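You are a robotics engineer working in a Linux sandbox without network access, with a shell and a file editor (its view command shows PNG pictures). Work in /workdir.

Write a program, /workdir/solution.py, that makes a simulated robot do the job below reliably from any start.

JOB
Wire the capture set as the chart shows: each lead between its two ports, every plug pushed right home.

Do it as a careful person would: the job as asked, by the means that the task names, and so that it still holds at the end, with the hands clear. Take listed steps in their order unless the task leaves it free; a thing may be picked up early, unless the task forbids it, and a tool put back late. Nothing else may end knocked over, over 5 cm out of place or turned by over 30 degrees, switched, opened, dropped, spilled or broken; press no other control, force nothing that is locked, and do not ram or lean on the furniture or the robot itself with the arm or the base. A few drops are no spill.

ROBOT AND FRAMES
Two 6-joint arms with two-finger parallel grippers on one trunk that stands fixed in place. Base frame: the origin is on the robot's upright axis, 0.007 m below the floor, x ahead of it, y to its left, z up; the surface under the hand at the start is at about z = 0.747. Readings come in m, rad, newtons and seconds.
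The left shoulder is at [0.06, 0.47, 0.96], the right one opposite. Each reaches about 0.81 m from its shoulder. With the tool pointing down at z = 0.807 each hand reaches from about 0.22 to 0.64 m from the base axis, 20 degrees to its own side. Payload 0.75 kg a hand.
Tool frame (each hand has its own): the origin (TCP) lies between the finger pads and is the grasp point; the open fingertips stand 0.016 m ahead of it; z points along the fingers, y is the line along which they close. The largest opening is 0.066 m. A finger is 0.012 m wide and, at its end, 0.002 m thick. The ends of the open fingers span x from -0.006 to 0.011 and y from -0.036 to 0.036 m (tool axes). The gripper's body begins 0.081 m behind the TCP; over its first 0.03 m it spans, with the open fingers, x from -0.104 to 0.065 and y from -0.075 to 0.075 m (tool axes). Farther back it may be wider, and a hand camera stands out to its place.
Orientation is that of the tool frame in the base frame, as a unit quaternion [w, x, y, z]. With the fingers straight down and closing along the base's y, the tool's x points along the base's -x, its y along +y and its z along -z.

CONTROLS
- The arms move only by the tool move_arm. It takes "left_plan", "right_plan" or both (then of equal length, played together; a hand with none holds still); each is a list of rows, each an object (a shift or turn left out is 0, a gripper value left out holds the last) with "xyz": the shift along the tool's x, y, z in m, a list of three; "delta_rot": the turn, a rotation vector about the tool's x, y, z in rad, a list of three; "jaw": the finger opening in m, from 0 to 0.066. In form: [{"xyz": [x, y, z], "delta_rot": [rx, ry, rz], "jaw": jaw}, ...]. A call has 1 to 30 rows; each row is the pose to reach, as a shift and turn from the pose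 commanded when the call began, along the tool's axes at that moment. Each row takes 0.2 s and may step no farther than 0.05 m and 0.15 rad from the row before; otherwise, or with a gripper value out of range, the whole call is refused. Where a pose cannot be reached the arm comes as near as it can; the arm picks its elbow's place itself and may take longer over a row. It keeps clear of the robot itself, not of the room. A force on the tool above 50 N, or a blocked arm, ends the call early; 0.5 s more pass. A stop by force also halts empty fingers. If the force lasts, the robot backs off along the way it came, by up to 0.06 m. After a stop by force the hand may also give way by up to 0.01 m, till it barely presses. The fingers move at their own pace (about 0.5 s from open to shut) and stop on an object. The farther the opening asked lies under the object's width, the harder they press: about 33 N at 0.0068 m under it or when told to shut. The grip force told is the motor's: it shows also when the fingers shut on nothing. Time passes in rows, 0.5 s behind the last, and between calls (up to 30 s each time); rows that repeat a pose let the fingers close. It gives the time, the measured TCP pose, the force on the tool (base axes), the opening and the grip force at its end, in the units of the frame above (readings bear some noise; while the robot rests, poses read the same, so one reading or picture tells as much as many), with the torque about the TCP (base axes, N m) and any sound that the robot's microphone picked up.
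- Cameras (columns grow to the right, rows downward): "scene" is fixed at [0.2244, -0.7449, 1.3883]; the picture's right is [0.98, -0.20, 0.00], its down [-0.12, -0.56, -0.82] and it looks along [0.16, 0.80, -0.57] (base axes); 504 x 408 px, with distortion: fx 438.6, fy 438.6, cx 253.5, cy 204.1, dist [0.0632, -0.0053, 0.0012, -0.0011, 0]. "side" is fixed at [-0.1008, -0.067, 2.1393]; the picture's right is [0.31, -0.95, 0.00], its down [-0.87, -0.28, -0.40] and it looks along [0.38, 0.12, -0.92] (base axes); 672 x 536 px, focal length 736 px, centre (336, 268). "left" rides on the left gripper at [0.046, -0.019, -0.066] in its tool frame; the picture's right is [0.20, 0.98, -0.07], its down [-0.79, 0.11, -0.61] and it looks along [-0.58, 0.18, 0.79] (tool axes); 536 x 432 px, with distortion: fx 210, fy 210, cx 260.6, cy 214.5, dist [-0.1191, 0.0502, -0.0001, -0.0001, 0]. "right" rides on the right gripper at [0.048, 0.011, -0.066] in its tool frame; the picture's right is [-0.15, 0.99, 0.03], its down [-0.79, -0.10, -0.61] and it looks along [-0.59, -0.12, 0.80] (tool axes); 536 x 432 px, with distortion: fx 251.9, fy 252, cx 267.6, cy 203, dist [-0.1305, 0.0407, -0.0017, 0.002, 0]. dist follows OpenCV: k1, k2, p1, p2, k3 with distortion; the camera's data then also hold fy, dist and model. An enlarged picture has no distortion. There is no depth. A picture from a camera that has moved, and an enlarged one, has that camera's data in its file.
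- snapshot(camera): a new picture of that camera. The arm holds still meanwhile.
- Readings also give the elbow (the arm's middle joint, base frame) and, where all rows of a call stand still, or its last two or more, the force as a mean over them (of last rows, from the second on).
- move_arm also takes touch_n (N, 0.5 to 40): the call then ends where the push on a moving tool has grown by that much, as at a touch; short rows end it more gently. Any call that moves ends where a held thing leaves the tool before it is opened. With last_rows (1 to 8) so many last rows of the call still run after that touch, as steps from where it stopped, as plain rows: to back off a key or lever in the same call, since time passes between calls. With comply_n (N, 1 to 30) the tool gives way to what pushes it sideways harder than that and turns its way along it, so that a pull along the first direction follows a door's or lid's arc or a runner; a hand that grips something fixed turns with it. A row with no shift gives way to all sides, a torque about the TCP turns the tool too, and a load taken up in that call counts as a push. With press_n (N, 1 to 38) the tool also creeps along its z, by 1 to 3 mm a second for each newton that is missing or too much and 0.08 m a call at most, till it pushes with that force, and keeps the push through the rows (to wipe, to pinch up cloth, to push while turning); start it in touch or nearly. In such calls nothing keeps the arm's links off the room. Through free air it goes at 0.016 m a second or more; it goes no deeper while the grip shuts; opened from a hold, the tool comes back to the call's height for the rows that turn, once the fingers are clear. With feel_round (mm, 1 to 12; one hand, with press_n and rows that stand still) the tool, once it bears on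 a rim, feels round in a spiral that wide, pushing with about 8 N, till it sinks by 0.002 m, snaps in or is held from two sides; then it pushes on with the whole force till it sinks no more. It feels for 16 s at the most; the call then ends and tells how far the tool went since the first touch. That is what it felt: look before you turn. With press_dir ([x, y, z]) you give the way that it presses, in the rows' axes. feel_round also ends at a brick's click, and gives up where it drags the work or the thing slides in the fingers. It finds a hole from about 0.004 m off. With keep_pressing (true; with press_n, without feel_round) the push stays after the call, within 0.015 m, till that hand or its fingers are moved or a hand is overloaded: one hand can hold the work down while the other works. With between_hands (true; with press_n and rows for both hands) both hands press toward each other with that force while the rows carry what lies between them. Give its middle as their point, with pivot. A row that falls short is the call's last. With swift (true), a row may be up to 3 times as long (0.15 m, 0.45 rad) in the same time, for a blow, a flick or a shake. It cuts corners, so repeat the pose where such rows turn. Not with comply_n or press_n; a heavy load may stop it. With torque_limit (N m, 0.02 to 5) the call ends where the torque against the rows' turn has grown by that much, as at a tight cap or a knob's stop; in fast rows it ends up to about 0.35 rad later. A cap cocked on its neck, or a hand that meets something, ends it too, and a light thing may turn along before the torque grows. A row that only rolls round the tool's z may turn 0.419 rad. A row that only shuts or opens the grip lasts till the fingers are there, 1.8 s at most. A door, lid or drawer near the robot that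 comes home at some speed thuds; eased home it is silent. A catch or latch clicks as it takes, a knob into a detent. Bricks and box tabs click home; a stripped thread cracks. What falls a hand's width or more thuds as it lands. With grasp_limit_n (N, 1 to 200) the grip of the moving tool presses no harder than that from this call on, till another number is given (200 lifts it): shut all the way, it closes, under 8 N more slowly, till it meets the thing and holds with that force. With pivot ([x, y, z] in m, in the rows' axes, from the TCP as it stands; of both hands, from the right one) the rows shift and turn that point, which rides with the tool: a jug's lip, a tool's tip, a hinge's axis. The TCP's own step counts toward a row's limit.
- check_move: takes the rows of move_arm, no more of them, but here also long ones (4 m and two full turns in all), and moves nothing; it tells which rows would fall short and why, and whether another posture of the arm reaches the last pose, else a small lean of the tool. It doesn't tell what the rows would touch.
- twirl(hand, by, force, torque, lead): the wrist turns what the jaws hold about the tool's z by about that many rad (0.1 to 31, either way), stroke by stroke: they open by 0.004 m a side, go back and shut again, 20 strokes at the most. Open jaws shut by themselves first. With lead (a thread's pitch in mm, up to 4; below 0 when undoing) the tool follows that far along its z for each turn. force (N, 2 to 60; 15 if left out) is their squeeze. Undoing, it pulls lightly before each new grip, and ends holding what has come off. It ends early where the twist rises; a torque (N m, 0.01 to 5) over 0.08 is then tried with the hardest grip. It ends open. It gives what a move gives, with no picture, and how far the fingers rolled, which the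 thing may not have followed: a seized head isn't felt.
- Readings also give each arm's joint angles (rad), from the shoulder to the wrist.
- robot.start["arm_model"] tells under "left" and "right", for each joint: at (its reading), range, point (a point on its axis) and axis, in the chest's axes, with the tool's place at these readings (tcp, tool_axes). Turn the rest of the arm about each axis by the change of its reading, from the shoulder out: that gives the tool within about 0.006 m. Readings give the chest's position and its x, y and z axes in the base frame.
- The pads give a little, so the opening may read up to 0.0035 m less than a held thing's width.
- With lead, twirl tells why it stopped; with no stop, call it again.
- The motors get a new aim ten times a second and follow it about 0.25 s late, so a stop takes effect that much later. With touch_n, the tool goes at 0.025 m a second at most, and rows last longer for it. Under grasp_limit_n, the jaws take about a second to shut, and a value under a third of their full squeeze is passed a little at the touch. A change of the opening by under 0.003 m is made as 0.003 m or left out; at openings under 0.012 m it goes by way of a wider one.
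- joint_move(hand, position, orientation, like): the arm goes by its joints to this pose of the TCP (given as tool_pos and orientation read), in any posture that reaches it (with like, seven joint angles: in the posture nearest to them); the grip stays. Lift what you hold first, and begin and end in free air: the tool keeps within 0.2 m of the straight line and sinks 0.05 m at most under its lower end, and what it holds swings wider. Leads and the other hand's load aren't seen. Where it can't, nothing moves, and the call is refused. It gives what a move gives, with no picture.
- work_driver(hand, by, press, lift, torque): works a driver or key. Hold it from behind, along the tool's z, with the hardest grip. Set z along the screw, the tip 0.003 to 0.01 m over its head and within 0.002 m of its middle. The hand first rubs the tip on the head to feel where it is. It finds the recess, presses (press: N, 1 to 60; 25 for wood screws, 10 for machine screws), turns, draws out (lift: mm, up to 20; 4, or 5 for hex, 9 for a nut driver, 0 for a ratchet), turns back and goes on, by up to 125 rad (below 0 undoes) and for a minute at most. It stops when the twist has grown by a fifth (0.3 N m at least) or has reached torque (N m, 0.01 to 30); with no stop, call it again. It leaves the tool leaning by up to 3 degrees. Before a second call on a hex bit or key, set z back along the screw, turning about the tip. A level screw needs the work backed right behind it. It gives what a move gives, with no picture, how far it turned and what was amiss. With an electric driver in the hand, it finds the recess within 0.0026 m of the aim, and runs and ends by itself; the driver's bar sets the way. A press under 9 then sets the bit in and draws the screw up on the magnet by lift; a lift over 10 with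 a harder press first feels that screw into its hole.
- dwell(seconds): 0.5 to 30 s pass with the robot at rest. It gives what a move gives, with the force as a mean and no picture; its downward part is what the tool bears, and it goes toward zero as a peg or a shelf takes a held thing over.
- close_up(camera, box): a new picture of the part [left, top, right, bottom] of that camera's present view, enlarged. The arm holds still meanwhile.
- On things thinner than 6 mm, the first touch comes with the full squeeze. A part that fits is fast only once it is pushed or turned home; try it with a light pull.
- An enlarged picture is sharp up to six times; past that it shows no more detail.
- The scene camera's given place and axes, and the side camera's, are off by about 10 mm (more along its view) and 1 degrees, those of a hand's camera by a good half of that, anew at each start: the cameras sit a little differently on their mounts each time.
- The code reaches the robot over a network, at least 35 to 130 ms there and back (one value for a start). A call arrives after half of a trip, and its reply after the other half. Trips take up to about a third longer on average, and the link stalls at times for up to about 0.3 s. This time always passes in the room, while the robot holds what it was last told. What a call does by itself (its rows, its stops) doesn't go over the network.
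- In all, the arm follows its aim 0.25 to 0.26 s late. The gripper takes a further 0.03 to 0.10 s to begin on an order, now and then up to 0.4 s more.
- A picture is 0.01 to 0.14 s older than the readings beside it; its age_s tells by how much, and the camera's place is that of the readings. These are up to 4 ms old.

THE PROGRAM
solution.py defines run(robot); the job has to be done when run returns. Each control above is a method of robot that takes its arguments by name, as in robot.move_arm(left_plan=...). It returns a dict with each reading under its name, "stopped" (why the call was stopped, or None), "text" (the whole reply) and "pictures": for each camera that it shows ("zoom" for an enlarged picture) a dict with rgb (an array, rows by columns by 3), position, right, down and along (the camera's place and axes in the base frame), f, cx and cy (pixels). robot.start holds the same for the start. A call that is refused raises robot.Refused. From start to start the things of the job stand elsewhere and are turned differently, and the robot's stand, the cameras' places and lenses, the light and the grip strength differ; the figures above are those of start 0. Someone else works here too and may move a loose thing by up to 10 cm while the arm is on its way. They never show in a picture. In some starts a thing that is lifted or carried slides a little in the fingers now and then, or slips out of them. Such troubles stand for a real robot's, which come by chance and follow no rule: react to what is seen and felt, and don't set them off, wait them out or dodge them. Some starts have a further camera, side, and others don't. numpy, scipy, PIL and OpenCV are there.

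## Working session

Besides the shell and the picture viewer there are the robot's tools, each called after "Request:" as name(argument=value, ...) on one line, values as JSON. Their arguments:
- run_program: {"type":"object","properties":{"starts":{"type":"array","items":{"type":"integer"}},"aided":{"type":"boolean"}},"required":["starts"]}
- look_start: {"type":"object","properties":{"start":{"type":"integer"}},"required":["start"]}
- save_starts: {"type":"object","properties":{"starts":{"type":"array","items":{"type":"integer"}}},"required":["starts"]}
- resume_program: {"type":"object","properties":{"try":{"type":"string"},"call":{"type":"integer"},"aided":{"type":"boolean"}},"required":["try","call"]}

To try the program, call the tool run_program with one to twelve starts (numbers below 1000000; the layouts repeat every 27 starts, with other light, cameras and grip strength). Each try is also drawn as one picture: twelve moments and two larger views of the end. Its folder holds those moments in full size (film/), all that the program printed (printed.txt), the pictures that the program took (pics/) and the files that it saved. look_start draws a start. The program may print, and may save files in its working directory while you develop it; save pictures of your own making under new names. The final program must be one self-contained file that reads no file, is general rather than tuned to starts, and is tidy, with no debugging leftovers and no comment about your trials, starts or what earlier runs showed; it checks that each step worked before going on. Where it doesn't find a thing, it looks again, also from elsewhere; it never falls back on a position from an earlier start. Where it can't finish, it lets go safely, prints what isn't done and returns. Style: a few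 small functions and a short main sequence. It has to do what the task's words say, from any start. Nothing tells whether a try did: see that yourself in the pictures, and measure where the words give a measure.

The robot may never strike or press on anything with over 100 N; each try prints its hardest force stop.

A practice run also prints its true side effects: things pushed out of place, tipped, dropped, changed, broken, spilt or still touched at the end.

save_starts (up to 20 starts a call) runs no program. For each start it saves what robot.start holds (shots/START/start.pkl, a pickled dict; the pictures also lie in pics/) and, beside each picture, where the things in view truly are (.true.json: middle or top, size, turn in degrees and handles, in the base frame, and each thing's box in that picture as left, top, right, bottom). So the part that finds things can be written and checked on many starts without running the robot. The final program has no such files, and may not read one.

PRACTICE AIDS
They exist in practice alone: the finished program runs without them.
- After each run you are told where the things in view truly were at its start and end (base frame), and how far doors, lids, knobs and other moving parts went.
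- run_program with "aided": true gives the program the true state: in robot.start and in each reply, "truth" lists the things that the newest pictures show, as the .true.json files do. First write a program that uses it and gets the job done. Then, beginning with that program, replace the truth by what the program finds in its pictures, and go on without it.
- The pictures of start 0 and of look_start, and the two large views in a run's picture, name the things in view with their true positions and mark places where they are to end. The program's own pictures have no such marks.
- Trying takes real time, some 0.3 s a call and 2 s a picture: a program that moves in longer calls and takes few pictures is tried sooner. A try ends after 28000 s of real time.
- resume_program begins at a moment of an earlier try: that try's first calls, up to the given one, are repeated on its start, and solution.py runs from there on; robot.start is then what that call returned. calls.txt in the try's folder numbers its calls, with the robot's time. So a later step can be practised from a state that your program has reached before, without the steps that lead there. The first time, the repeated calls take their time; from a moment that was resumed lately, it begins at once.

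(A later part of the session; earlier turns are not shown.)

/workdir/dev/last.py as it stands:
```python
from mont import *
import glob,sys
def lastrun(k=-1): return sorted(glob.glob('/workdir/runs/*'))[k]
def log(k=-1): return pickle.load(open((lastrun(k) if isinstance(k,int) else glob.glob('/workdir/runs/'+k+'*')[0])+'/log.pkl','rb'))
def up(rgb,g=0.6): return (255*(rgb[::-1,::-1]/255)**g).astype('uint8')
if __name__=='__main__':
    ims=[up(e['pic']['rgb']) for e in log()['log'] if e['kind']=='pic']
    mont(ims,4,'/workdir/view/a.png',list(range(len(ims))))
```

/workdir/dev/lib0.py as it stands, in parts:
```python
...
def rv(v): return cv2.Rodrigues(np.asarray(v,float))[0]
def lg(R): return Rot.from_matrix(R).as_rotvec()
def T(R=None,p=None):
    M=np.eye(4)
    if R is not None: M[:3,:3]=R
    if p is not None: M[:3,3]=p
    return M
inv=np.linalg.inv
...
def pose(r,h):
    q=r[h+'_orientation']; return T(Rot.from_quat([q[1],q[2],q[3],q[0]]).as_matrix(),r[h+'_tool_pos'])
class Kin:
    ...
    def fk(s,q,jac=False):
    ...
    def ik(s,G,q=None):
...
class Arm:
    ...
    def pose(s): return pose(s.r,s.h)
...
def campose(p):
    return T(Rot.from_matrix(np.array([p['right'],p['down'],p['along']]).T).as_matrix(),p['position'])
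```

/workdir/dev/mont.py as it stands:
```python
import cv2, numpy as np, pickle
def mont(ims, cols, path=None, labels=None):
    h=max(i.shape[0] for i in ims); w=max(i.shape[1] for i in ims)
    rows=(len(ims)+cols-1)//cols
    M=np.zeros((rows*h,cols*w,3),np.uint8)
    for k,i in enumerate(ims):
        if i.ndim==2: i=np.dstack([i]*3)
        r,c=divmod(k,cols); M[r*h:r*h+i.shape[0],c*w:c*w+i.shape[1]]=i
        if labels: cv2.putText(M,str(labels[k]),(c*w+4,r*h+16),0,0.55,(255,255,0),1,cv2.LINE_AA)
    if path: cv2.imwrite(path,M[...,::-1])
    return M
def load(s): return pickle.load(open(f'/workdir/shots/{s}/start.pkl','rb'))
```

View /workdir/view/a.png

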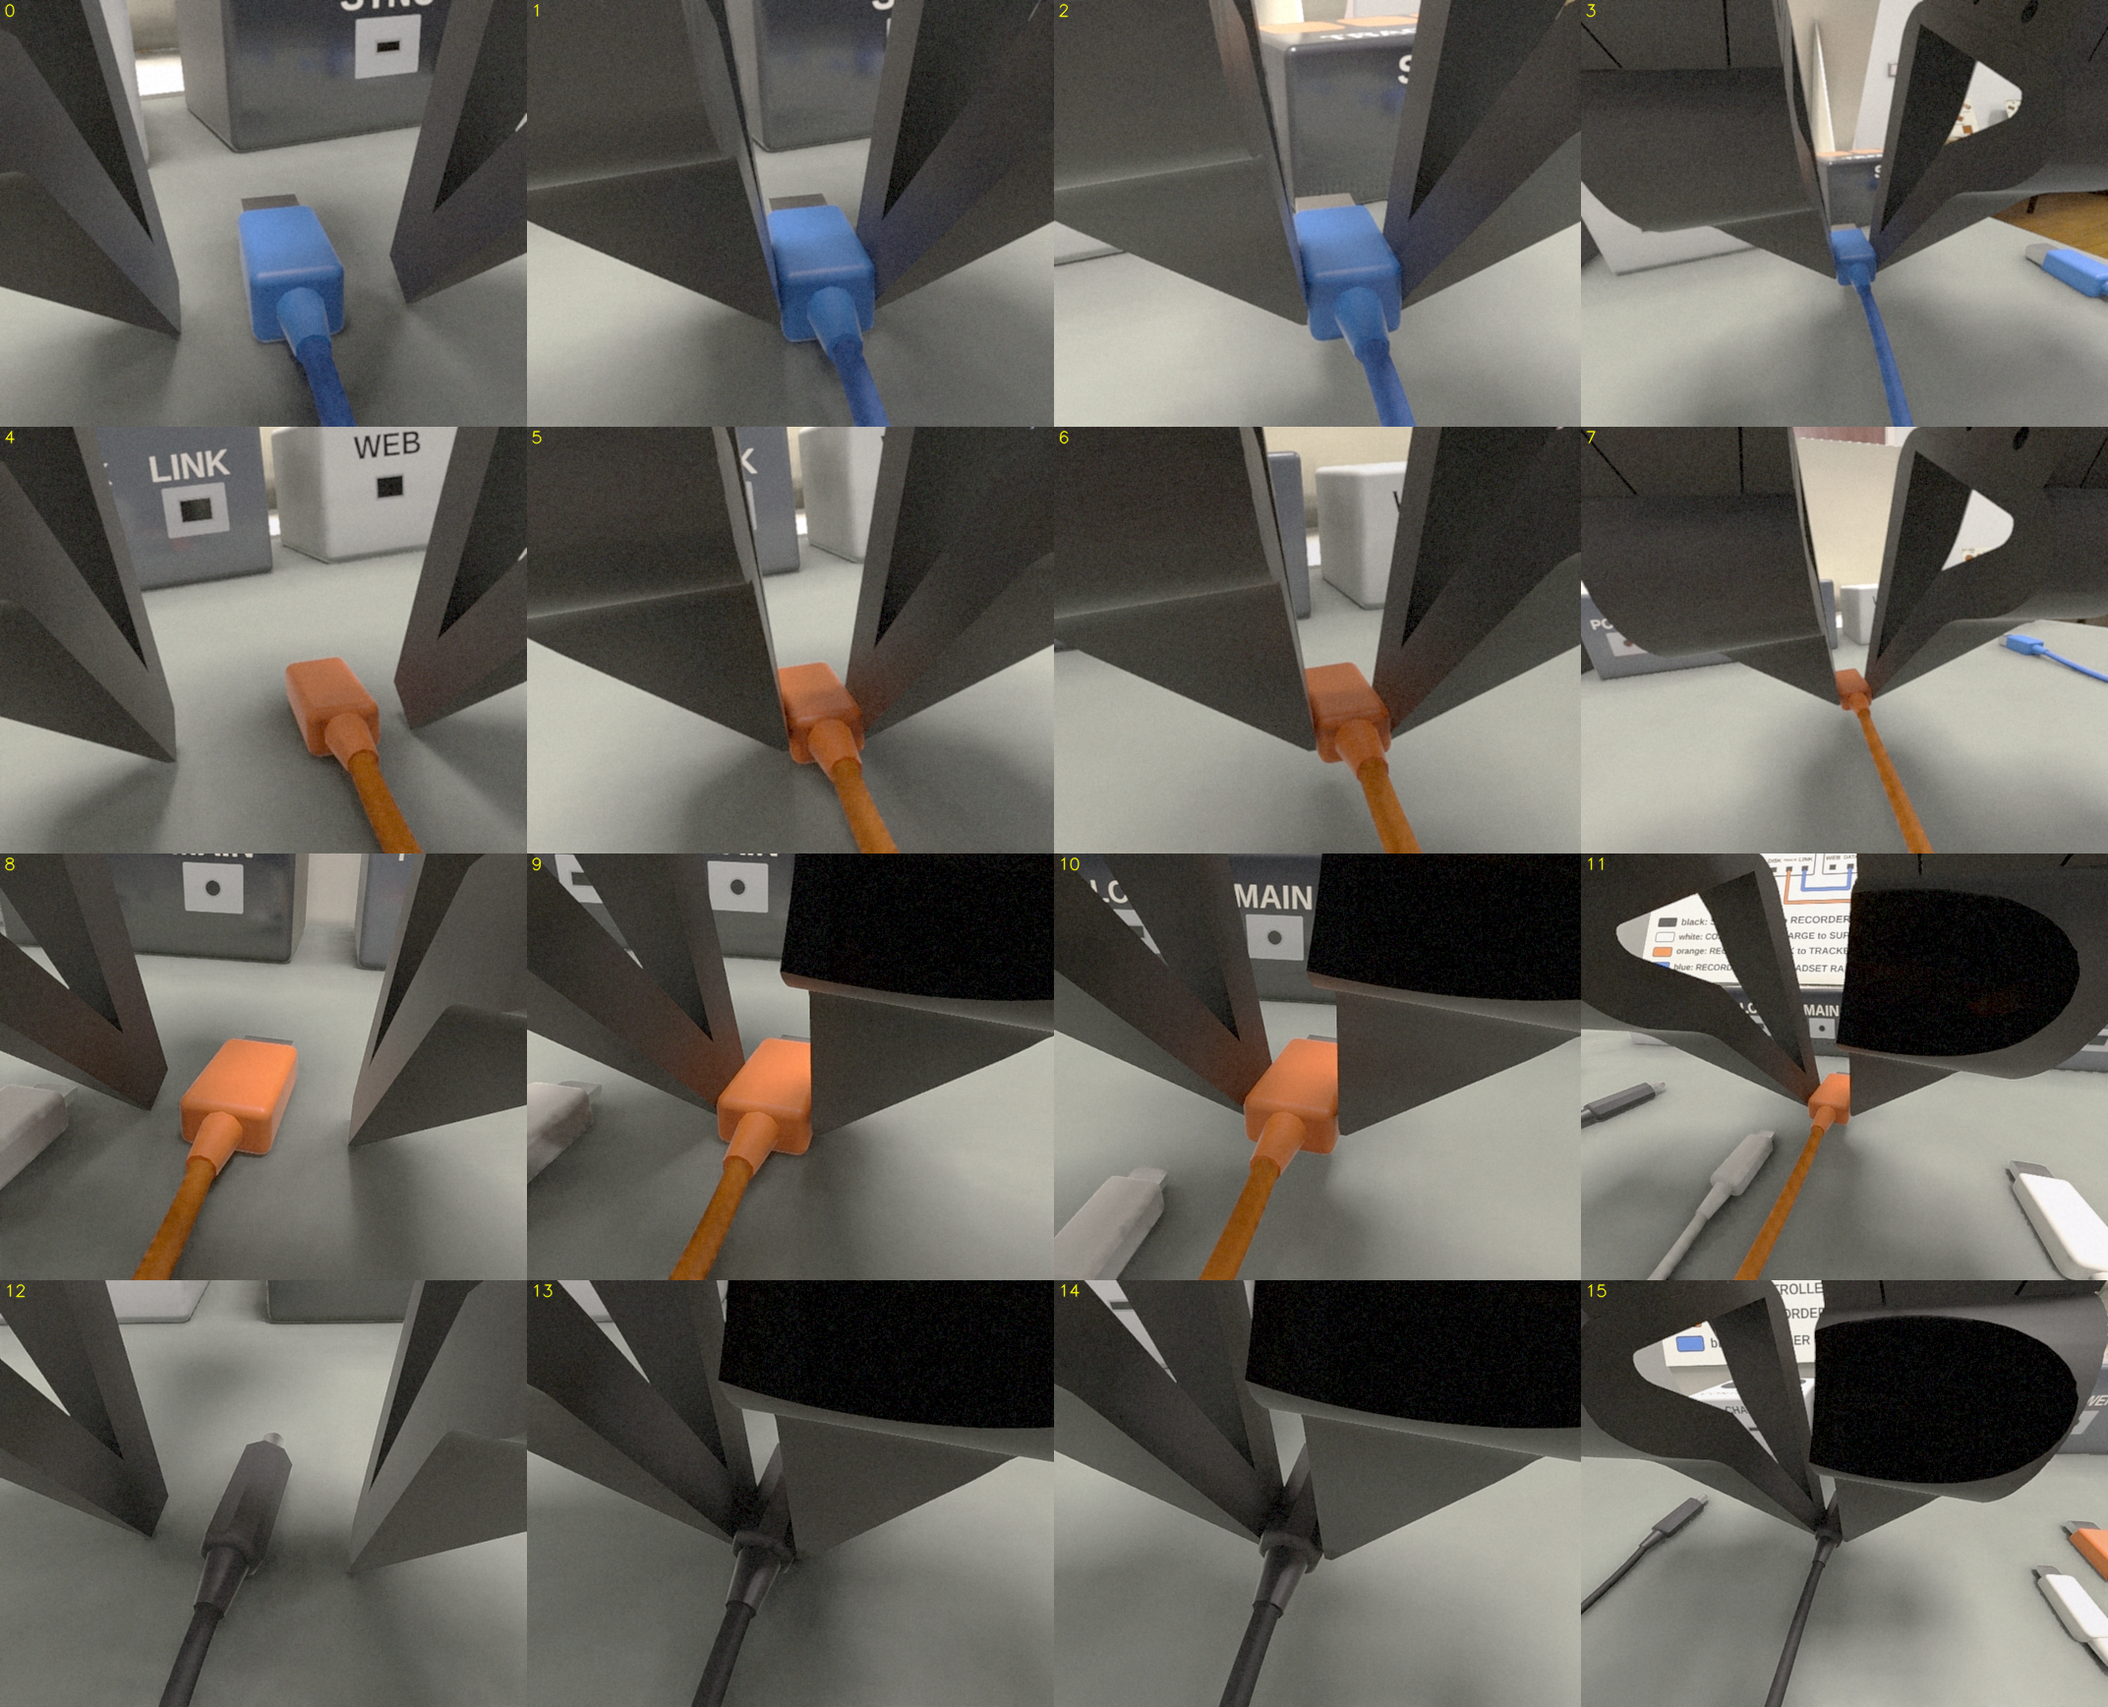

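```bash
cd /workdir/dev; cat > sfm.py <<'E'
from lib0 import *
from last import *
from scipy.optimize import least_squares
from scipy.sparse import lil_matrix
import sys
def tracks(E):
    sift=cv2.SIFT_create(contrastThreshold=0.02)
    G=np.array([cv2.cvtColor((255*(e['pic']['rgb']/255)**0.6).astype('uint8'),cv2.COLOR_RGB2GRAY) for e in E])
    mask=(np.percentile(G,85,axis=0)>95).astype('uint8'); mask=cv2.erode(mask,np.ones((13,13)))
    F=[]
    for g,e in zip(G,E):
        k,d=sift.detectAndCompute(g,mask); p=e['pic']
        F.append(((np.array([x.pt for x in k]).reshape(-1,2)-[p['cx'],p['cy']])/p['f'],d))
    par={}
    def find(a):
        while par.setdefault(a,a)!=a: a=par[a]
        return a
    bf=cv2.BFMatcher(); C=[campose(e['pic']) for e in E]
    for i in range(len(E)):
        for j in range(i):
            if len(F[i][0])<10 or len(F[j][0])<10: continue
            m=[a for a,b in bf.knnMatch(F[i][1],F[j][1],2) if a.distance<0.7*b.distance]
            if len(m)<12: continue
            a=F[i][0][[x.queryIdx for x in m]]; b=F[j][0][[x.trainIdx for x in m]]
            da=np.c_[a,np.ones(len(a))]@C[i][:3,:3].T; db=np.c_[b,np.ones(len(a))]@C[j][:3,:3].T
            n=np.cross(da,db); n/=np.linalg.norm(n,axis=1)[:,None]; ok=np.abs(n@(C[i]-C[j])[:3,3])<0.012
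            if ok.sum()<12: continue
            m=[x for x,o in zip(m,ok) if o]; a=a[ok]; b=b[ok]
            _,inl=cv2.findEssentialMat(a,b,np.eye(3),cv2.RANSAC,0.999,0.7/300)
            if inl is None or inl.sum()<12: continue
            for x,o in zip(m,inl.ravel()):
                if o: par[find((i,x.queryIdx))]=find((j,x.trainIdx))
    tr={}
    for a in list(par): tr.setdefault(find(a),[]).append(a)
    obs=[];X=[]
    for t in tr.values():
        if len(t)<3 or len({a for a,b in t})<len(t): continue
        A=np.zeros((3,3));B=np.zeros(3)
        for i,k in t:
            d=C[i][:3,:3]@np.r_[F[i][0][k],1]; d/=np.linalg.norm(d); P=np.eye(3)-np.outer(d,d); A+=P; B+=P@C[i][:3,3]
        if np.linalg.eigvalsh(A)[0]<0.02: continue
        x=np.linalg.solve(A,B)
        if not(0.3<x[0]<0.9 and 0.7<x[2]<1.1): continue
        obs+=[(i,len(X),*F[i][0][k]) for i,k in t]; X.append(x)
    return np.array(obs),np.array(X),np.array(C)
def ba(obs,X,C):
    n=len(C); C0=C.copy(); C=C.copy(); X=X.copy()
    import scipy.sparse as sp, scipy.sparse.linalg as sl
    ci=obs[:,0].astype(int); pi=obs[:,1].astype(int); m=len(obs)
    for it in range(40):
        Rm=C[ci,:3,:3]; Y=np.einsum('nji,nj->ni',Rm,X[pi]-C[ci,:3,3]); r=(Y[:,:2]/Y[:,2:]-obs[:,2:])*300
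        sc=max(0.4,10*0.7**it); w=1/np.sqrt(1+(r**2).sum(1)/sc**2)/0.3
        dP=np.zeros((m,2,3)); dP[:,0,0]=dP[:,1,1]=1/Y[:,2]; dP[:,:,2]=-Y[:,:2]/Y[:,2:]**2; dP*=300*w[:,None,None]
        S=np.cross(Y[:,None,:],np.eye(3)[None]).transpose(0,2,1)
        Jb=np.concatenate([-dP,dP@S,dP@Rm.transpose(0,2,1)],2)
        cols=np.concatenate([ci[:,None]*6+np.arange(6),6*n+pi[:,None]*3+np.arange(3)],1)
        Jm=sp.csr_matrix((Jb.ravel(),(np.repeat(np.arange(2*m),9),np.repeat(cols[:,None],2,1).ravel())),shape=(2*m,6*n+3*len(X)))
        d0=np.array([np.r_[(inv(a)@b)[:3,3],lg((inv(a)@b)[:3,:3])] for a,b in zip(C0,C)]).ravel()
        pw=np.r_[np.tile([1/0.01**2]*3+[1/0.1**2]*3,n),np.ones(3*len(X))*10]
        H=(Jm.T@Jm+sp.diags(pw)).tocsc()
        d=sl.spsolve(H,-(Jm.T@(r*w[:,None]).ravel())-pw*np.r_[d0,np.zeros(3*len(X))])
        for i in range(n): C[i]=C[i]@T(rv(d[6*i+3:6*i+6]),d[6*i:6*i+3])
        X+=d[6*n:].reshape(-1,3)
    e=np.linalg.norm(r,axis=1); print('median px',np.median(e),'inl',(e<1).mean(),len(X))
    return C,X,e
if __name__=='__main__':
  for s in (0,8,26):
    D=log(f'004_start{s}')
    for h in ('right','left'):
        E=[e for e in D['log'] if e['kind']=='pic' and e['cam']==h and np.abs(e['r'][h+'_force']).max()<12]
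        obs,X,C0=tracks(E); C,X,e=ba(obs,X,C0)
        pickle.dump((E,obs,X,C0,C,e,D['start']),open(f'sfm_{s}_{h}.pkl','wb'))
E
time python3 sfm.py; cat > an2.py <<'E'
from lib0 import *
from scipy.optimize import least_squares
for s in (0,8,26):
  for h in ('right','left'):
    E,obs,X,C0,C,e,st=pickle.load(open(f'sfm_{s}_{h}.pkl','rb'))
    cnt=np.bincount(obs[e<1,0].astype(int),minlength=len(E)); I=[i for i in np.where(cnt>=25)[0] if E[i]['r'][h+'_joint angles'][5]>0 and abs(E[i]['r'][h+'_joint angles'][4])<1.6]
    k=Kin(st,h)
    HE=[inv(pose(E[i]['r'],h))@C0[i] for i in range(len(E))]; he=T(Rot.from_matrix([x[:3,:3] for x in HE]).mean().as_matrix(),np.mean([x[:3,3] for x in HE],0))
    Q=[k.ik(C0[i]@inv(he),np.array(E[i]['r'][h+'_joint angles'])[J]) for i in I]
    I=[i for i,q in zip(I,Q) if q is not None]; Q=[q for q in Q if q is not None]
    dl=[k.ik(E[i]['cmd'],q) for i,q in zip(I,Q)]
    def grav(q):
        M,_,A,P=k.fk(q,True); g=np.array([0,0,-9.81]); tau=np.zeros(6)
        for m,c,n in ((1.3,(P[1]+P[2])/2,2),(1.3,0.4*P[2]+0.6*P[4],3),(1.0,P[4]+0.08*M[:3,2]-0.01*M[:3,0],6)):
            tau[:n]+=np.einsum('ij,ij->i',A,np.cross(c-P,m*g))[:n]
        return tau
    G=[grav(q) for q in Q]
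    def res(x,mode):
        W=T(rv(x[3:6]),x[:3]); o=[]; c=np.array([0.5,0,0.8])
        for i,q,g in zip(I,Q,G):
            M=k.fk(q+(mode>0)*x[13:19]+(mode>1)*x[19:25]*g)@T(rv(x[10:13]),x[7:10])@he
            N=C[i].copy(); N[:3,3]=(N[:3,3]-c)*(1+x[6]); N=W@N; N[:3,3]+=c
            o.append(np.r_[(M-N)[:3,3]*1000,lg(M[:3,:3]@N[:3,:3].T)*200])
        return np.r_[np.ravel(o),x[7:10]*100,x[10:13]*50,x[13:19]*15,x[19:]*30,x[:7]]
    print(s,h,len(I))
    for mode in (0,1,2):
        x=least_squares(res,np.zeros(25),args=(mode,),loss='soft_l1',max_nfev=12).x; r=res(x,mode)[:6*len(I)].reshape(-1,6)
        print('  ',mode,np.round(1.48*np.median(np.abs(r),0),2),'sc %.3f'%x[6],'he',np.round(x[7:13]*1000),'off',np.round(x[13:19]*1000),'cmp',np.round(x[19:]*1000,1))
E
time python3 an2.py
```

```text
median px 0.21898242681966407 inl 0.8615571039079067 483
median px 0.21497740510504265 inl 0.9048024523160763 853
median px 0.19214443196587647 inl 0.8661005878510777 282
median px 0.15796116022876164 inl 0.8575931763396996 930
median px 0.16476077999801533 inl 0.9093519278096801 353
median px 0.15470022371542083 inl 0.9541878172588832 1186
0 right 44
   0 [0.82 0.97 1.5  1.46 1.88 1.58] sc 0.003 he [ -6.   3.  -5.  12. -12.   7.] off [0. 0. 0. 0. 0. 0.] cmp [0. 0. 0. 0. 0. 0.]
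   1 [0.94 0.79 1.27 0.54 1.33 0.89] sc 0.007 he [-2.  2. -2. 13. -2.  2.] off [  2. -42.   7. -29.  -7.  25.] cmp [0. 0. 0. 0. 0. 0.]
   2 [0.89 0.79 1.23 0.53 1.39 1.  ] sc 0.004 he [-2.  2. -2. 15. -1.  2.] off [  9. -43.  -7. -24. -10.  25.] cmp [  0.   -0.6   3.7 -18.1  -0.4   1.7]
0 left 0
   0 [nan nan nan nan nan nan] sc 0.000 he [0. 0. 0. 0. 0. 0.] off [0. 0. 0. 0. 0. 0.] cmp [0. 0. 0. 0. 0. 0.]
   1 [nan nan nan nan nan nan] sc 0.000 he [0. 0. 0. 0. 0. 0.] off [0. 0. 0. 0. 0. 0.] cmp [0. 0. 0. 0. 0. 0.]
   2 [nan nan nan nan nan nan] sc 0.000 he [0. 0. 0. 0. 0. 0.] off [0. 0. 0. 0. 0. 0.] cmp [0. 0. 0. 0. 0. 0.]
8 right 23
   0 [0.73 0.44 1.24 0.3  1.55 0.41] sc 0.011 he [  2.  -2. -10. -10.  -4. -19.] off [0. 0. 0. 0. 0. 0.] cmp [0. 0. 0. 0. 0. 0.]
   1 [0.78 0.53 1.3  0.27 1.41 0.52] sc 0.014 he [  3.  -2. -10.  -7.  -4.  -1.] off [  6. -29.   6.   0.  -6. -17.] cmp [0. 0. 0. 0. 0. 0.]
   2 [0.65 0.61 0.99 0.36 1.29 0.5 ] sc 0.011 he [ 2. -2. -9. -8. -6. -2.] off [  8. -13.  -8.   5. -10. -18.] cmp [-0.  -1.2  2.9 -4.9  5.9 -1.9]
8 left 24
   0 [4.77 4.75 1.34 2.01 1.48 3.3 ] sc 0.041 he [-11.   0.   9.   3. -19.  25.] off [0. 0. 0. 0. 0. 0.] cmp [0. 0. 0. 0. 0. 0.]
   1 [4.18 3.99 1.33 1.32 1.32 1.73] sc 0.042 he [ -9.  -1.  12.   9. -16.  21.] off [-19.  -1.   4.  11.  -7. -22.] cmp [0. 0. 0. 0. 0. 0.]
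   2 [2.23 2.94 1.2  0.74 1.12 0.83] sc 0.058 he [ -6.  -8.  10.  11. -15.  30.] off [-31.  -3. -20.  21. -11. -34.] cmp [-0.  -0.4  6.6 -8.7 -9.5  0.5]
26 right 44
   0 [0.63 2.06 1.33 2.21 1.42 1.66] sc 0.004 he [ -8.  -2.  -1.  -3. -19.  74.] off [0. 0. 0. 0. 0. 0.] cmp [0. 0. 0. 0. 0. 0.]
   1 [0.53 0.69 0.95 0.28 0.79 0.42] sc 0.004 he [-4. -2. -0. -5.  1.  5.] off [ 15.  -3. -13. -45.   4.  96.] cmp [0. 0. 0. 0. 0. 0.]
   2 [0.49 0.68 0.86 0.31 0.74 0.42] sc 0.005 he [-4. -2. -0. -6.  1.  5.] off [ 18.   0.  -8. -45.   4.  96.] cmp [ 0.   0.  -1.8  2.3  4.2  0. ]
26 left 0
   0 [nan nan nan nan nan nan] sc 0.000 he [0. 0. 0. 0. 0. 0.] off [0. 0. 0. 0. 0. 0.] cmp [0. 0. 0. 0. 0. 0.]
   1 [nan nan nan nan nan nan] sc 0.000 he [0. 0. 0. 0. 0. 0.] off [0. 0. 0. 0. 0. 0.] cmp [0. 0. 0. 0. 0. 0.]
   2 [nan nan nan nan nan nan] sc 0.000 he [0. 0. 0. 0. 0. 0.] off [0. 0. 0. 0. 0. 0.] cmp [0. 0. 0. 0. 0. 0.]
real	1m22.230s
user	1m31.420s
sys	0m2.935s
numpy/_core/fromnumeric.py:3860: RuntimeWarning: Mean of empty slice.
  return _methods._mean(a, axis=axis, dtype=dtype,
numpy/_core/_methods.py:136: RuntimeWarning: invalid value encountered in divide
  ret = um.true_divide(

real	0m11.685s
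user	0m11.775s
sys	0m0.088s
```

```bash
cd /workdir/dev; cat > an3.py <<'E'
from lib0 import *
from scipy.optimize import least_squares
for s in (0,8,26):
    h='right'
    E,obs,X,C0,C,e,st=pickle.load(open(f'sfm_{s}_{h}.pkl','rb'))
    cnt=np.bincount(obs[e<1,0].astype(int),minlength=len(E)); I=[i for i in np.where(cnt>=25)[0] if i>0]
    k=Kin(st,h)
    HE=[inv(pose(E[i]['r'],h))@C0[i] for i in range(len(E))]; he=T(Rot.from_matrix([x[:3,:3] for x in HE]).mean().as_matrix(),np.mean([x[:3,3] for x in HE],0))
    print('he scatter',np.std([x[:3,3] for x in HE],0)*1000)
    QA=[k.ik(C0[i]@inv(he),np.array(E[i]['r'][h+'_joint angles'])[J]) for i in range(len(E))]
    Q=[QA[i] for i in I]; Dq=[QA[i]-QA[i-1] for i in I]; G=[np.tanh(d/0.02) for d in Dq]
    def res(x,mode,jt=False):
        W=T(rv(x[3:6]),x[:3]); o=[]; c=np.array([0.5,0,0.8])
        for i,q,g in zip(I,Q,G):
            qq=q+x[13:19]+x[19:25]*g+(mode>0)*x[25:31]*(q-np.mean(Q,0))
            M=k.fk(qq)@T(rv(x[10:13]),x[7:10])@he
            N=C[i].copy(); N[:3,3]=(N[:3,3]-c)*(1+x[6]); N=W@N; N[:3,3]+=c
            o.append(np.r_[(M-N)[:3,3]*1000,lg(M[:3,:3]@N[:3,:3].T)*200])
        return np.r_[np.ravel(o),x[7:10]*100,x[10:13]*50,x[13:19]*15,x[19:]*30,x[:7]]
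    print(s,h,len(I))
    for mode in (0,1):
        x=least_squares(res,np.zeros(31),args=(mode,),loss='soft_l1',max_nfev=12).x; r=res(x,mode)[:6*len(I)].reshape(-1,6)
        print('  ',mode,np.round(1.48*np.median(np.abs(r),0),2),'sc %.3f'%x[6],'he',np.round(x[7:13]*1000),'off',np.round(x[13:19]*1000),'bl',np.round(x[19:25]*1000,1),'gain',np.round(x[25:]*1000,1))
E
time python3 an3.py
```

```text
he scatter [0.3198 0.3895 0.2905]
0 right 43
   0 [0.92 0.89 1.15 0.62 1.71 0.9 ] sc 0.007 he [-2.  2. -2. 12. -2.  2.] off [ -6. -40.   7. -28.  -7.  25.] bl [ 0.4 -1.7 -1.3 -0.5 -0.6 -0.7] gain [0. 0. 0. 0. 0. 0.]
   1 [0.78 0.85 1.13 0.43 1.47 0.76] sc 0.012 he [-2.  2. -1. 13. -2.  2.] off [-13. -55.  23. -28.  -8.  25.] bl [-0.1 -1.4 -0.7 -0.8 -0.1 -0.2] gain [17.9  5.1 -4.3  0.  -7.4 -1.2]
he scatter [0.3876 0.5563 0.3269]
8 right 23
   0 [1.02 0.6  1.22 0.31 1.33 0.56] sc 0.013 he [ 3. -2. -9. -8. -4. -1.] off [  8. -30.   7.  -0.  -6. -17.] bl [ 0.8 -1.  -1.2  0.1 -0.7 -0.8] gain [0. 0. 0. 0. 0. 0.]
   1 [0.84 0.73 1.16 0.27 1.13 0.48] sc 0.017 he [  4.  -1.  -8. -12.  -5.  -2.] off [  6. -36.  13.   0.  -3. -17.] bl [ 0.4 -0.6 -0.9  1.  -0.4  0.4] gain [ 10.6  -0.2  -1.7 -12.2  -3.2  -6.8]
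he scatter [0.2969 0.459  0.2911]
26 right 43
   0 [0.56 0.67 1.04 0.29 0.73 0.29] sc 0.003 he [-4. -2. -1. -6.  2.  5.] off [ 15.  -1. -14. -45.   5.  96.] bl [-0.4 -0.1 -0.1 -1.4 -0.4 -1.2] gain [0. 0. 0. 0. 0. 0.]
   1 [0.45 0.63 1.03 0.31 0.63 0.34] sc -0.002 he [-4. -2. -1. -7.  2.  5.] off [ 13.   6. -20. -45.   4.  97.] bl [-0.2 -0.1 -0.2 -1.1 -0.2 -1.3] gain [-9.4 -6.8 -2.6 -0.  -2.4 -0.1]
real	0m9.786s
user	0m12.957s
sys	0m0.088s
```

```bash
cd /workdir/dev; cat > an4.py <<'E'
from lib0 import *
from mont import *
out=[]
for s,h,sc in ((0,'right',1.005),(26,'right',1.004),(8,'right',1.012),(0,'left',1),(26,'left',1)):
    E,obs,X,C0,C,e,st=pickle.load(open(f'sfm_{s}_{h}.pkl','rb'))
    z0=[t for t in st['truth'] if 'plug' in t['name']][0]['foot_top_z'][0]
    P=X[(X[:,2]>z0+0.005)&(X[:,2]<z0+0.06)&(X[:,0]>0.5)&(X[:,0]<0.65)]
    best=[];rng=np.random.default_rng(0)
    for i in range(3000):
        a,b,c=P[rng.choice(len(P),3,False)]; n=np.cross(b-a,c-a); n/=np.linalg.norm(n)+1e-12
        if abs(n[0])<0.98: continue
        I=np.where(np.abs((P-a)@n)<0.0006)[0]
        if len(I)>len(best): best=I
    c=P[best].mean(0); n=np.linalg.svd(P[best]-c)[2][2]; n*=np.sign(n[0]); print(s,h,len(best),len(P),c,n)
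    u=np.cross(n,[0,0,1]); u/=np.linalg.norm(u); v=np.cross(n,u)
    U,V=np.meshgrid(np.arange(-1000,1000)/4000/sc,np.arange(-130,170)/4000/sc); W=c+U[...,None]*u+V[...,None]*v
    G=np.array([cv2.cvtColor((255*(e_['pic']['rgb']/255)**0.6).astype('uint8'),cv2.COLOR_RGB2GRAY) for e_ in E])
    mask=(np.percentile(G,85,axis=0)>95).astype('uint8'); mask=cv2.erode(mask,np.ones((9,9)))
    cnt=np.bincount(obs[e<1,0].astype(int),minlength=len(E)); S=[]
    for i in np.where(cnt>25)[0]:
        p=E[i]['pic']; Y=(W-C[i][:3,3])@C[i][:3,:3]; m=(Y[...,:2]/np.maximum(Y[...,2:],1e-3)*p['f']+[p['cx'],p['cy']]).astype('float32')
        g=cv2.remap(np.where(mask>0,G[i],np.nan).astype('float32'),m,None,cv2.INTER_CUBIC,borderValue=np.nan); g[np.linalg.norm(Y,axis=2)>0.26]=np.nan; S.append(g)
    im=np.dstack([np.nan_to_num(np.nanmedian(S,0)).clip(0,255).astype('uint8')]*3).copy()
    for x in range(0,2000,40): cv2.line(im,(x,0),(x,6 if x%200 else 14),(255,255,0))
    out.append(im)
mont(out,1,'../view/a.png')
E
python3 -W ignore an4.py
```

```text
0 right 195 384 [ 0.5443 -0.0644  0.7873] [ 0.9998  0.002  -0.0197]
26 right 166 252 [ 0.5405 -0.0852  0.7904] [ 0.9998  0.0127 -0.0167]
8 right 107 184 [ 0.5313 -0.058   0.7862] [ 0.9997  0.0234 -0.0119]
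0 left 91 163 [0.5324 0.3489 0.7889] [ 0.9998  0.0097 -0.0183]
26 left 155 219 [0.5467 0.3244 0.7984] [ 0.9991 -0.0283 -0.0326]
```

View /workdir/view/a.png

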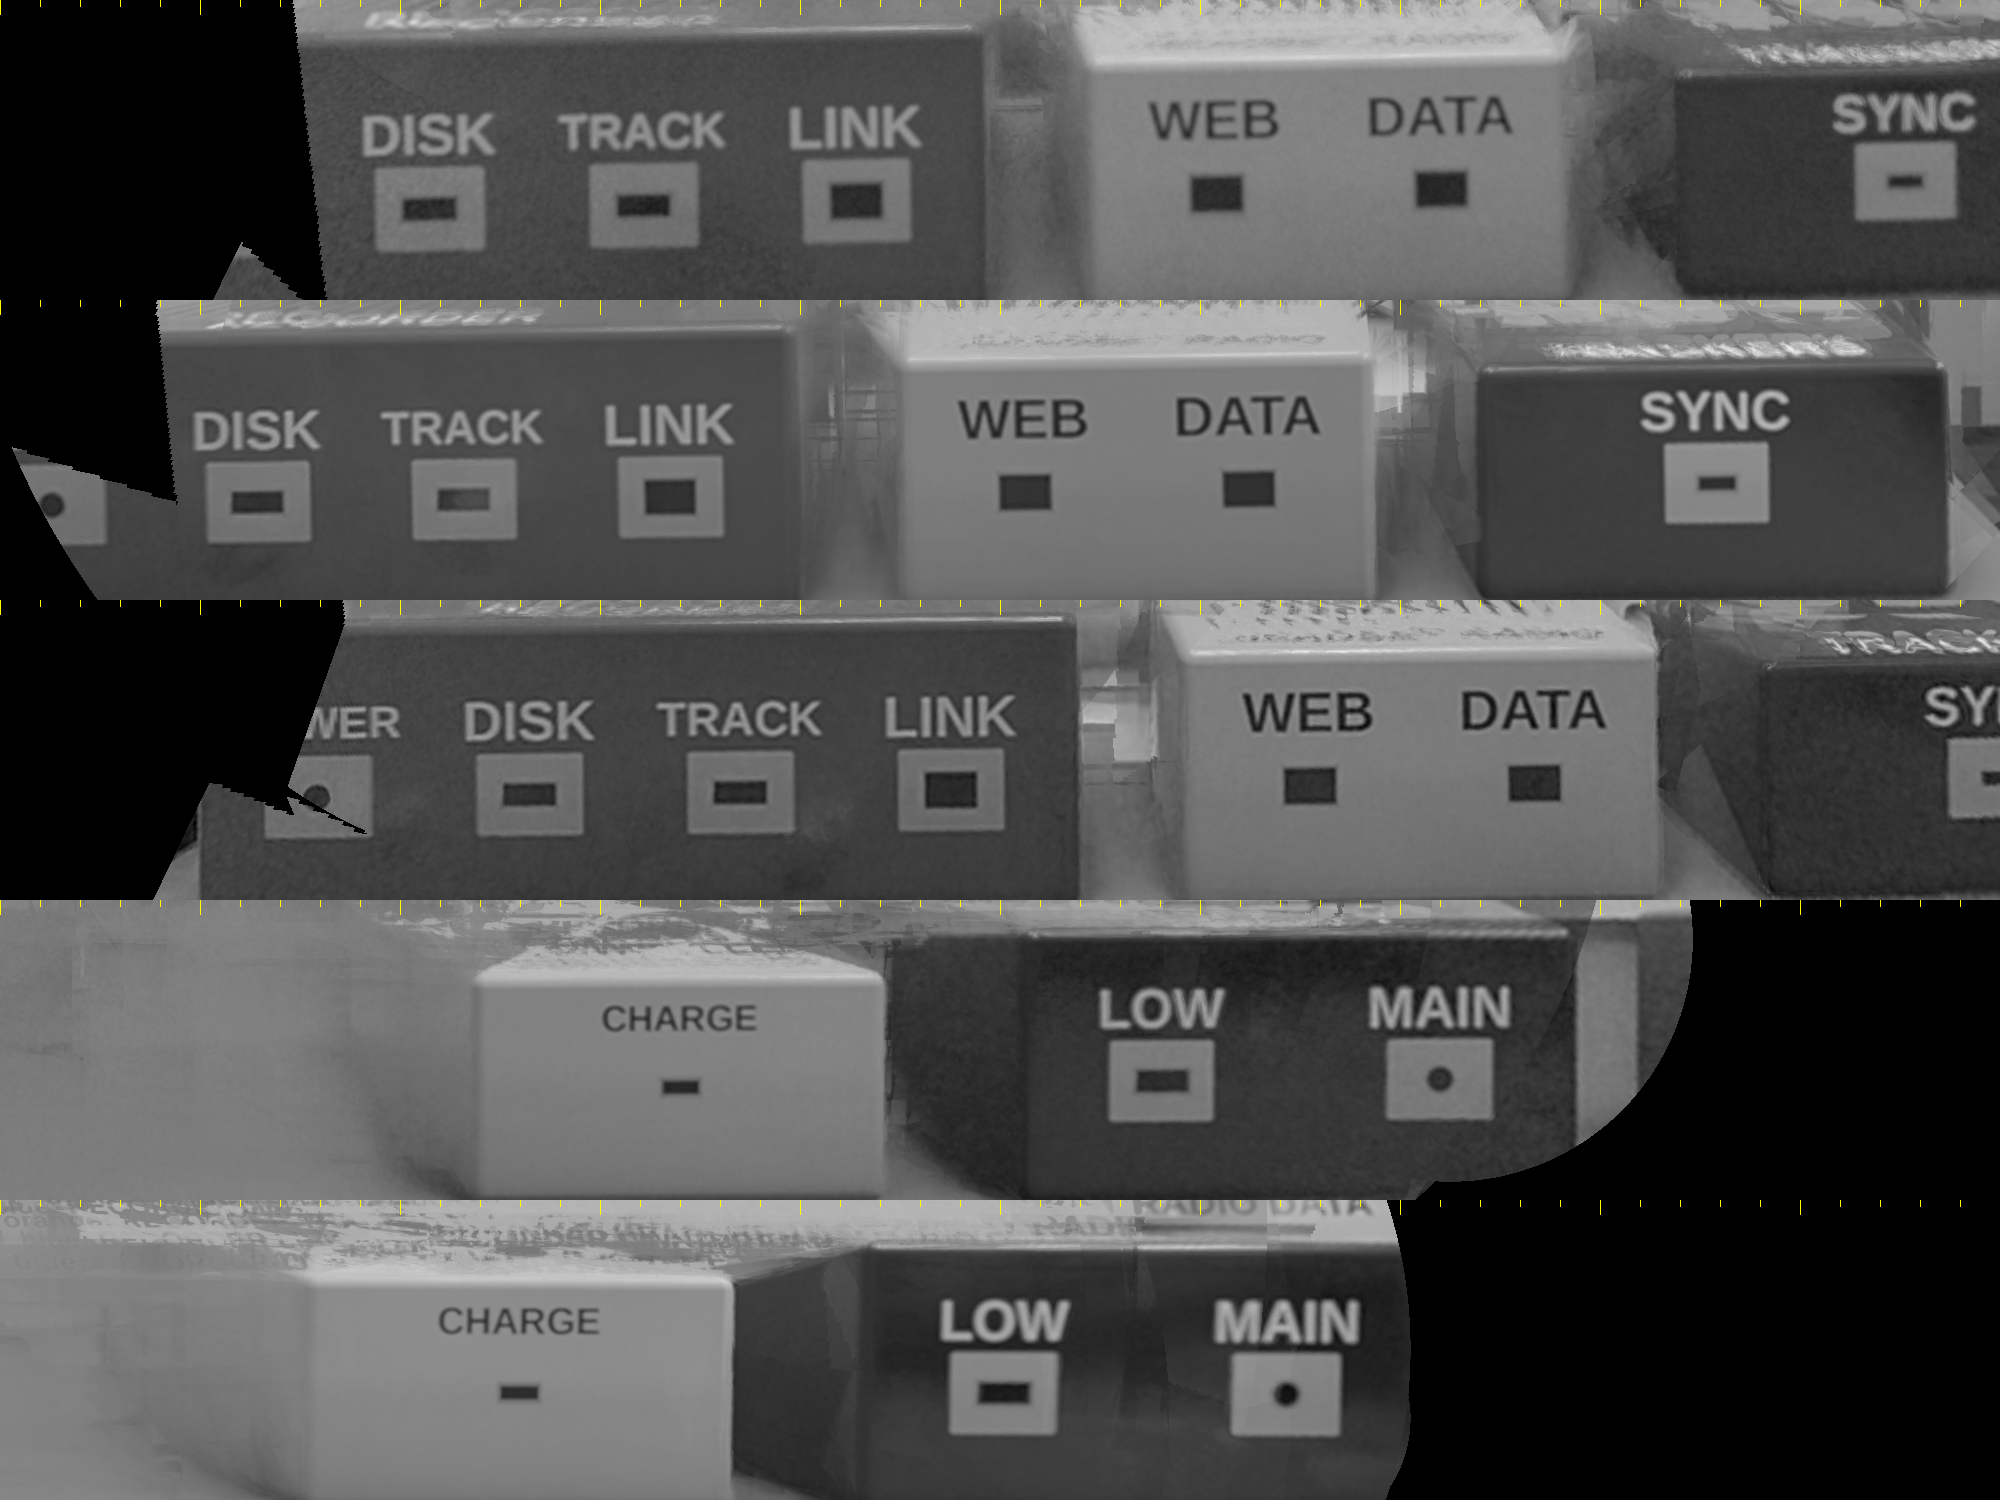

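```bash
cd /workdir/dev; cat > an5.py <<'E'
from lib0 import *
from last import *
for run,h in (('005','right'),('006','right'),('006','left'),('004_start8','right'),('004_start26','right')):
    D=log(run); k=Kin(D['start'],h); A=[];B=[]
    for e in D['log']:
        if e['kind']=='move' and e['h']==h and not e['r']['stopped']:
            r=e['r']; q=k.ik(pose(r,h),np.array(r[h+'_joint angles'])[J]); qc=k.ik(e['cmd'],q)
            if q is None or qc is None: continue
            A.append(qc-q); B.append(-k.fk(q,True)[1].T@np.r_[r[h+'_force'],r[h+'_moment']])
    A=np.array(A);B=np.array(B)
    print(run,h,[(round(np.polyfit(A[:,j],B[:,j],1)[0]),round(np.corrcoef(A[:,j],B[:,j])[0,1],2).item()) for j in range(6)])
    print('  lo',np.round(np.percentile(A,15,0)*1000),'hi',np.round(np.percentile(A,85,0)*1000), 'tau',np.percentile(B,15,0).round(1),np.percentile(B,85,0).round(1))
    if run=='005':
        for a,b in zip(A[-8:],B[-8:]): print(np.round(a*1000),np.round(b,2))
E
python3 an5.py
```

```text
005 right [(96, 0.43), (85, 0.7), (203, 0.85), (9, 0.21), (4, 0.02), (-1, -0.2)]
  lo [ -2. -17. -10. -17.  -4.   2.] hi [ 3. 12.  6. -9.  7. 11.] tau [-0.5 -1.1 -2.2 -0.3 -1.3 -0. ] [0.5 1.2 1.6 0.2 0.8 0. ]
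[ -1.  12.   1. -17.   2.   8.] [-0.27  0.71  0.   -0.07 -0.16 -0.04]
[ -3.  14.  -0. -12.  -1.   3.] [ 0.17  1.16  0.23  0.01 -0.39 -0.07]
[ -2.  14.  -1. -19.  -2.  13.] [-0.41  1.15 -0.57 -0.17 -0.59 -0.01]
[ -2.  22.  -2. -25.  -5.  14.] [-0.86  3.07 -1.04 -0.35 -1.23 -0.03]
[ -3.  29.  -3. -28.  -9.  20.] [-0.29  5.06 -1.99 -0.39 -2.28  0.01]
[ -4.  36.  -4. -33. -14.  23.] [-0.74  6.46 -3.23 -0.67 -3.11  0.04]
[ -6.  42.  -5. -32. -18.  21.] [-0.79  8.47 -3.14 -0.65 -3.7   0.04]
[ -6.  50.  -8. -32. -21.  18.] [-1.01  8.64 -4.71 -0.95 -4.41  0.09]
006 right [(-86, -0.4), (19, 0.38), (201, 0.87), (8, 0.24), (125, 0.54), (0, 0.05)]
  lo [ -3. -29.  -6. -15.  -9.   1.] hi [ 2. 13.  9. -5.  3.  9.] tau [-0.5 -0.7 -2.3 -0.3 -1.5 -0.1] [0.7 0.6 1.9 0.1 1.5 0. ]
006 left [(40, 0.42), (84, 0.78), (187, 0.83), (7, 0.45), (26, 0.36), (2, 0.33)]
  lo [ -4. -15.  -3. -19. -11.  -1.] hi [ 2. 13. 10.  2. -1. 19.] tau [-0.4 -0.6 -1.3 -0.1 -0.4 -0. ] [0.2 2.6 1.4 0.1 0.4 0. ]
004_start8 right [(29, 0.24), (7, 0.2), (98, 0.61), (-4, -0.25), (-17, -0.09), (0, -0.05)]
  lo [ -5. -37.  -8. -17.  -9.  -1.] hi [ 4.  4. 15.  3.  5. 13.] tau [-0.5 -1.4 -2.4 -0.3 -1.5 -0. ] [0.5 0.  2.  0.2 1.3 0. ]
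004_start26 right [(38, 0.26), (1, 0.03), (124, 0.7), (0, -0.01), (3, 0.02), (0, -0.02)]
  lo [ -7. -35.  -6. -27.  -8.   2.] hi [ 1.  4. 19. -7.  6. 17.] tau [-0.5 -1.3 -2.5 -0.3 -1.5 -0. ] [0.7 0.1 2.2 0.2 1.2 0. ]
```

Request:
save_starts(starts=[27,28,29,54,81,1000,1001,1002,1003,1004,5005,5006,77777,77778,500000,500001,999998,999999])

```text
shots/27: start.pkl, pics/000_scene.true.json, pics/000_right.true.json, pics/000_left.true.json, pics/000_side.true.json
shots/28: start.pkl, pics/000_scene.true.json, pics/000_right.true.json, pics/000_left.true.json, pics/000_side.true.json
shots/29: start.pkl, pics/000_scene.true.json, pics/000_right.true.json, pics/000_left.true.json, pics/000_side.true.json
shots/54: start.pkl, pics/000_scene.true.json, pics/000_right.true.json, pics/000_left.true.json, pics/000_side.true.json
shots/81: start.pkl, pics/000_scene.true.json, pics/000_right.true.json, pics/000_left.true.json, pics/000_side.true.json
shots/1000: start.pkl, pics/000_scene.true.json, pics/000_right.true.json, pics/000_left.true.json, pics/000_side.true.json
shots/1001: start.pkl, pics/000_scene.true.json, pics/000_right.true.json, pics/000_left.true.json, pics/000_side.true.json
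shots/1002: start.pkl, pics/000_scene.true.json, pics/000_right.true.json, pics/000_left.true.json, pics/000_side.true.json
shots/1003: start.pkl, pics/000_scene.true.json, pics/000_right.true.json, pics/000_left.true.json, pics/000_side.true.json
shots/1004: start.pkl, pics/000_scene.true.json, pics/000_right.true.json, pics/000_left.true.json, pics/000_side.true.json
shots/5005: start.pkl, pics/000_scene.true.json, pics/000_right.true.json, pics/000_left.true.json, pics/000_side.true.json
shots/5006: start.pkl, pics/000_scene.true.json, pics/000_right.true.json, pics/000_left.true.json, pics/000_side.true.json
shots/77777: start.pkl, pics/000_scene.true.json, pics/000_right.true.json, pics/000_left.true.json, pics/000_side.true.json
shots/77778: start.pkl, pics/000_scene.true.json, pics/000_right.true.json, pics/000_left.true.json, pics/000_side.true.json
shots/500000: start.pkl, pics/000_scene.true.json, pics/000_right.true.json, pics/000_left.true.json, pics/000_side.true.json
shots/500001: start.pkl, pics/000_scene.true.json, pics/000_right.true.json, pics/000_left.true.json, pics/000_side.true.json
shots/999998: start.pkl, pics/000_scene.true.json, pics/000_right.true.json, pics/000_left.true.json, pics/000_side.true.json
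shots/999999: start.pkl, pics/000_scene.true.json, pics/000_right.true.json, pics/000_left.true.json, pics/000_side.true.json
```

```bash
cd /workdir/dev; cat > tr.py <<'E'
from mont import *
import json,glob
def truth(s):
    T={}
    for f in glob.glob(f'/workdir/shots/{s}/pics/*.true.json'):
        for t in json.load(open(f))['things']: T[(t['name'],tuple(t['centre']))]=t
    return [t for k,t in sorted(T.items(),key=lambda kv:(kv[0][0],-kv[0][1][1]))]
ALL=sorted(int(x.split('/')[-1]) for x in glob.glob('/workdir/shots/*'))
E
python3 -c "
from tr import *
from lib0 import *
for s in [0,27,54,81,1,28,1000]:
    o=''
    for t in truth(s):
        if 'plug' in t['name']: o+=' %s(%.0f %.0f y%.0f)'%(t['name'][:3],*[1000*c for c in t['centre'][:2]],t['yaw']+90)
        elif 'lead' not in t['name']: o+=' %s%s y%s z%s'%(t['name'][:6],t['centre'][:2],t.get('yaw'),t['foot_top_z'][0])
    print(s,o)
import collections
print(collections.Counter((t['name'],tuple(t['size']),t['tilt']) for s in ALL for t in truth(s) if 'size' in t))
ims=[]
for s in ALL:
    best=None
    for cam in ('side','left'):
        p=load(s)['pictures'][cam]; C=campose(p)
        U,V=np.meshgrid(np.linspace(0.62,0.08,200),np.linspace(0.36,0.1,100)); W=np.dstack([0.63+V*0.35,U,0.745+V*0.937])
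        Y=(W-C[:3,3])@C[:3,:3]; m=(Y[...,:2]/Y[...,2:]*p['f']+[p['cx'],p['cy']]).astype('float32')
        ims.append(cv2.remap(p['rgb'],m,None,cv2.INTER_LINEAR))
mont(ims,10,'../view/a.png')
"
```

```text
0  bla(444 443 y-9) bla(426 335 y-9) blu(464 -209 y-11) blu(440 -327 y-11) ora(422 194 y-3) ora(398 -24 y-6) whi(396 231 y-2) whi(391 112 y-4) wiring[0.737, 0.354] y-89.0 z0.747
27  bla(444 443 y-9) bla(426 335 y-9) blu(464 -209 y-11) blu(440 -327 y-11) ora(422 194 y-3) ora(398 -24 y-6) whi(396 231 y-2) whi(391 112 y-4) wiring[0.737, 0.354] y-89.0 z0.747
54  bla(444 443 y-9) bla(426 335 y-9) blu(464 -209 y-11) blu(440 -327 y-11) ora(422 194 y-3) ora(398 -24 y-6) whi(396 231 y-2) whi(391 112 y-4)
81  bla(444 443 y-9) bla(426 335 y-9) blu(464 -209 y-11) blu(440 -327 y-11) ora(422 194 y-3) ora(398 -24 y-6) whi(396 231 y-2) whi(391 112 y-4) wiring[0.737, 0.354] y-89.0 z0.747
1  bla(391 385 y-15) bla(362 279 y-15) blu(429 -11 y-21) blu(381 -121 y-23) ora(468 128 y-6) ora(440 -90 y-7) tea tr[0.735, -0.049] y96.0 z0.73 whi(316 208 y30) whi(377 105 y31) wiring[0.677, 0.443] y-84.0 z0.73
28  bla(391 385 y-15) bla(362 279 y-15) blu(429 -11 y-21) blu(381 -121 y-23) ora(468 128 y-6) ora(440 -90 y-7) tea tr[0.735, -0.049] y96.0 z0.73 whi(316 208 y30) whi(377 105 y31) wiring[0.677, 0.443] y-84.0 z0.73
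1000  bla(391 385 y-15) bla(362 279 y-15) blu(429 -11 y-21) blu(381 -121 y-23) ora(468 128 y-6) ora(440 -90 y-7) tea tr[0.735, -0.049] y96.0 z0.73 whi(316 208 y30) whi(377 105 y31) wiring[0.677, 0.443] y-84.0 z0.73
Counter({('blue plug', (0.015, 0.013, 0.049), 90): 90, ('black plug', (0.012, 0.012, 0.048), 90): 85, ('orange plug', (0.017, 0.01, 0.047), 90): 44, ('white plug', (0.017, 0.01, 0.047), 90): 43, ('orange plug', (0.013, 0.009, 0.042), 90): 18, ('white plug', (0.013, 0.009, 0.042), 90): 16, ('white plug', (0.013, 0.009, 0.041), 90): 8, ('wiring chart', (0.426, 0.196, 0.336), 0): 7, ('orange plug', (0.012, 0.009, 0.04), 90): 7, ('white plug', (0.012, 0.009, 0.04), 90): 7, ('orange plug', (0.012, 0.009, 0.041), 90): 6, ('white plug', (0.012, 0.009, 0.041), 90): 6, ('orange plug', (0.012, 0.008, 0.04), 90): 6, ('orange plug', (0.013, 0.009, 0.041), 90): 6, ('white plug', (0.012, 0.008, 0.04), 90): 5, ('black plug', (0.012, 0.012, 0.048), 87): 4, ('tea tray leaflet', (0.415, 0.19, 0.262), 0): 3, ('wiring chart', (0.431, 0.198, 0.34), 0): 3, ('tea tray leaflet', (0.433, 0.199, 0.274), 0): 3, ('wiring chart', (0.405, 0.186, 0.32), 0): 3, ('tea tray leaflet', (0.445, 0.204, 0.281), 0): 3, ('tea tray leaflet', (0.418, 0.192, 0.264), 0): 2, ('wiring chart', (0.392, 0.18, 0.309), 0): 2, ('tea tray leaflet', (0.412, 0.189, 0.26), 0): 2, ('white plug', (0.017, 0.01, 0.047), 88): 2, ('tea tray leaflet', (0.404, 0.185, 0.255), 0): 2, ('orange plug', (0.013, 0.009, 0.041), 87): 2, ('wiring chart', (0.401, 0.184, 0.317), 0): 2, ('wiring chart', (0.404, 0.185, 0.319), 0): 2, ('tea tray leaflet', (0.402, 0.184, 0.254), 0): 2, ('white plug', (0.013, 0.009, 0.042), 86): 2, ('wiring chart', (0.43, 0.197, 0.339), 0): 2, ('wiring chart', (0.405, 0.186, 0.319), 0): 2, ('wiring chart',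 (0.406, 0.186, 0.32), 0): 1, ('tea tray leaflet', (0.426, 0.195, 0.269), 0): 1, ('tea tray leaflet', (0.435, 0.199, 0.275), 0): 1, ('wiring chart', (0.423, 0.194, 0.334), 0): 1, ('white plug', (0.012, 0.008, 0.04), 86): 1, ('tea tray leaflet', (0.423, 0.194, 0.267), 0): 1, ('wiring chart', (0.432, 0.198, 0.34), 0): 1, ('tea tray leaflet', (0.398, 0.182, 0.251), 0): 1, ('wiring chart', (0.394, 0.181, 0.311), 0): 1, ('wiring chart', (0.403, 0.185, 0.318), 0): 1, ('orange plug', (0.017, 0.01, 0.047), 88): 1, ('black plug', (0.012, 0.012, 0.048), 88): 1, ('wiring chart', (0.418, 0.192, 0.33), 0): 1, ('wiring chart', (0.428, 0.196, 0.338), 0): 1, ('wiring chart', (0.419, 0.192, 0.331), 0): 1, ('tea tray leaflet', (0.421, 0.193, 0.266), 0): 1})
```

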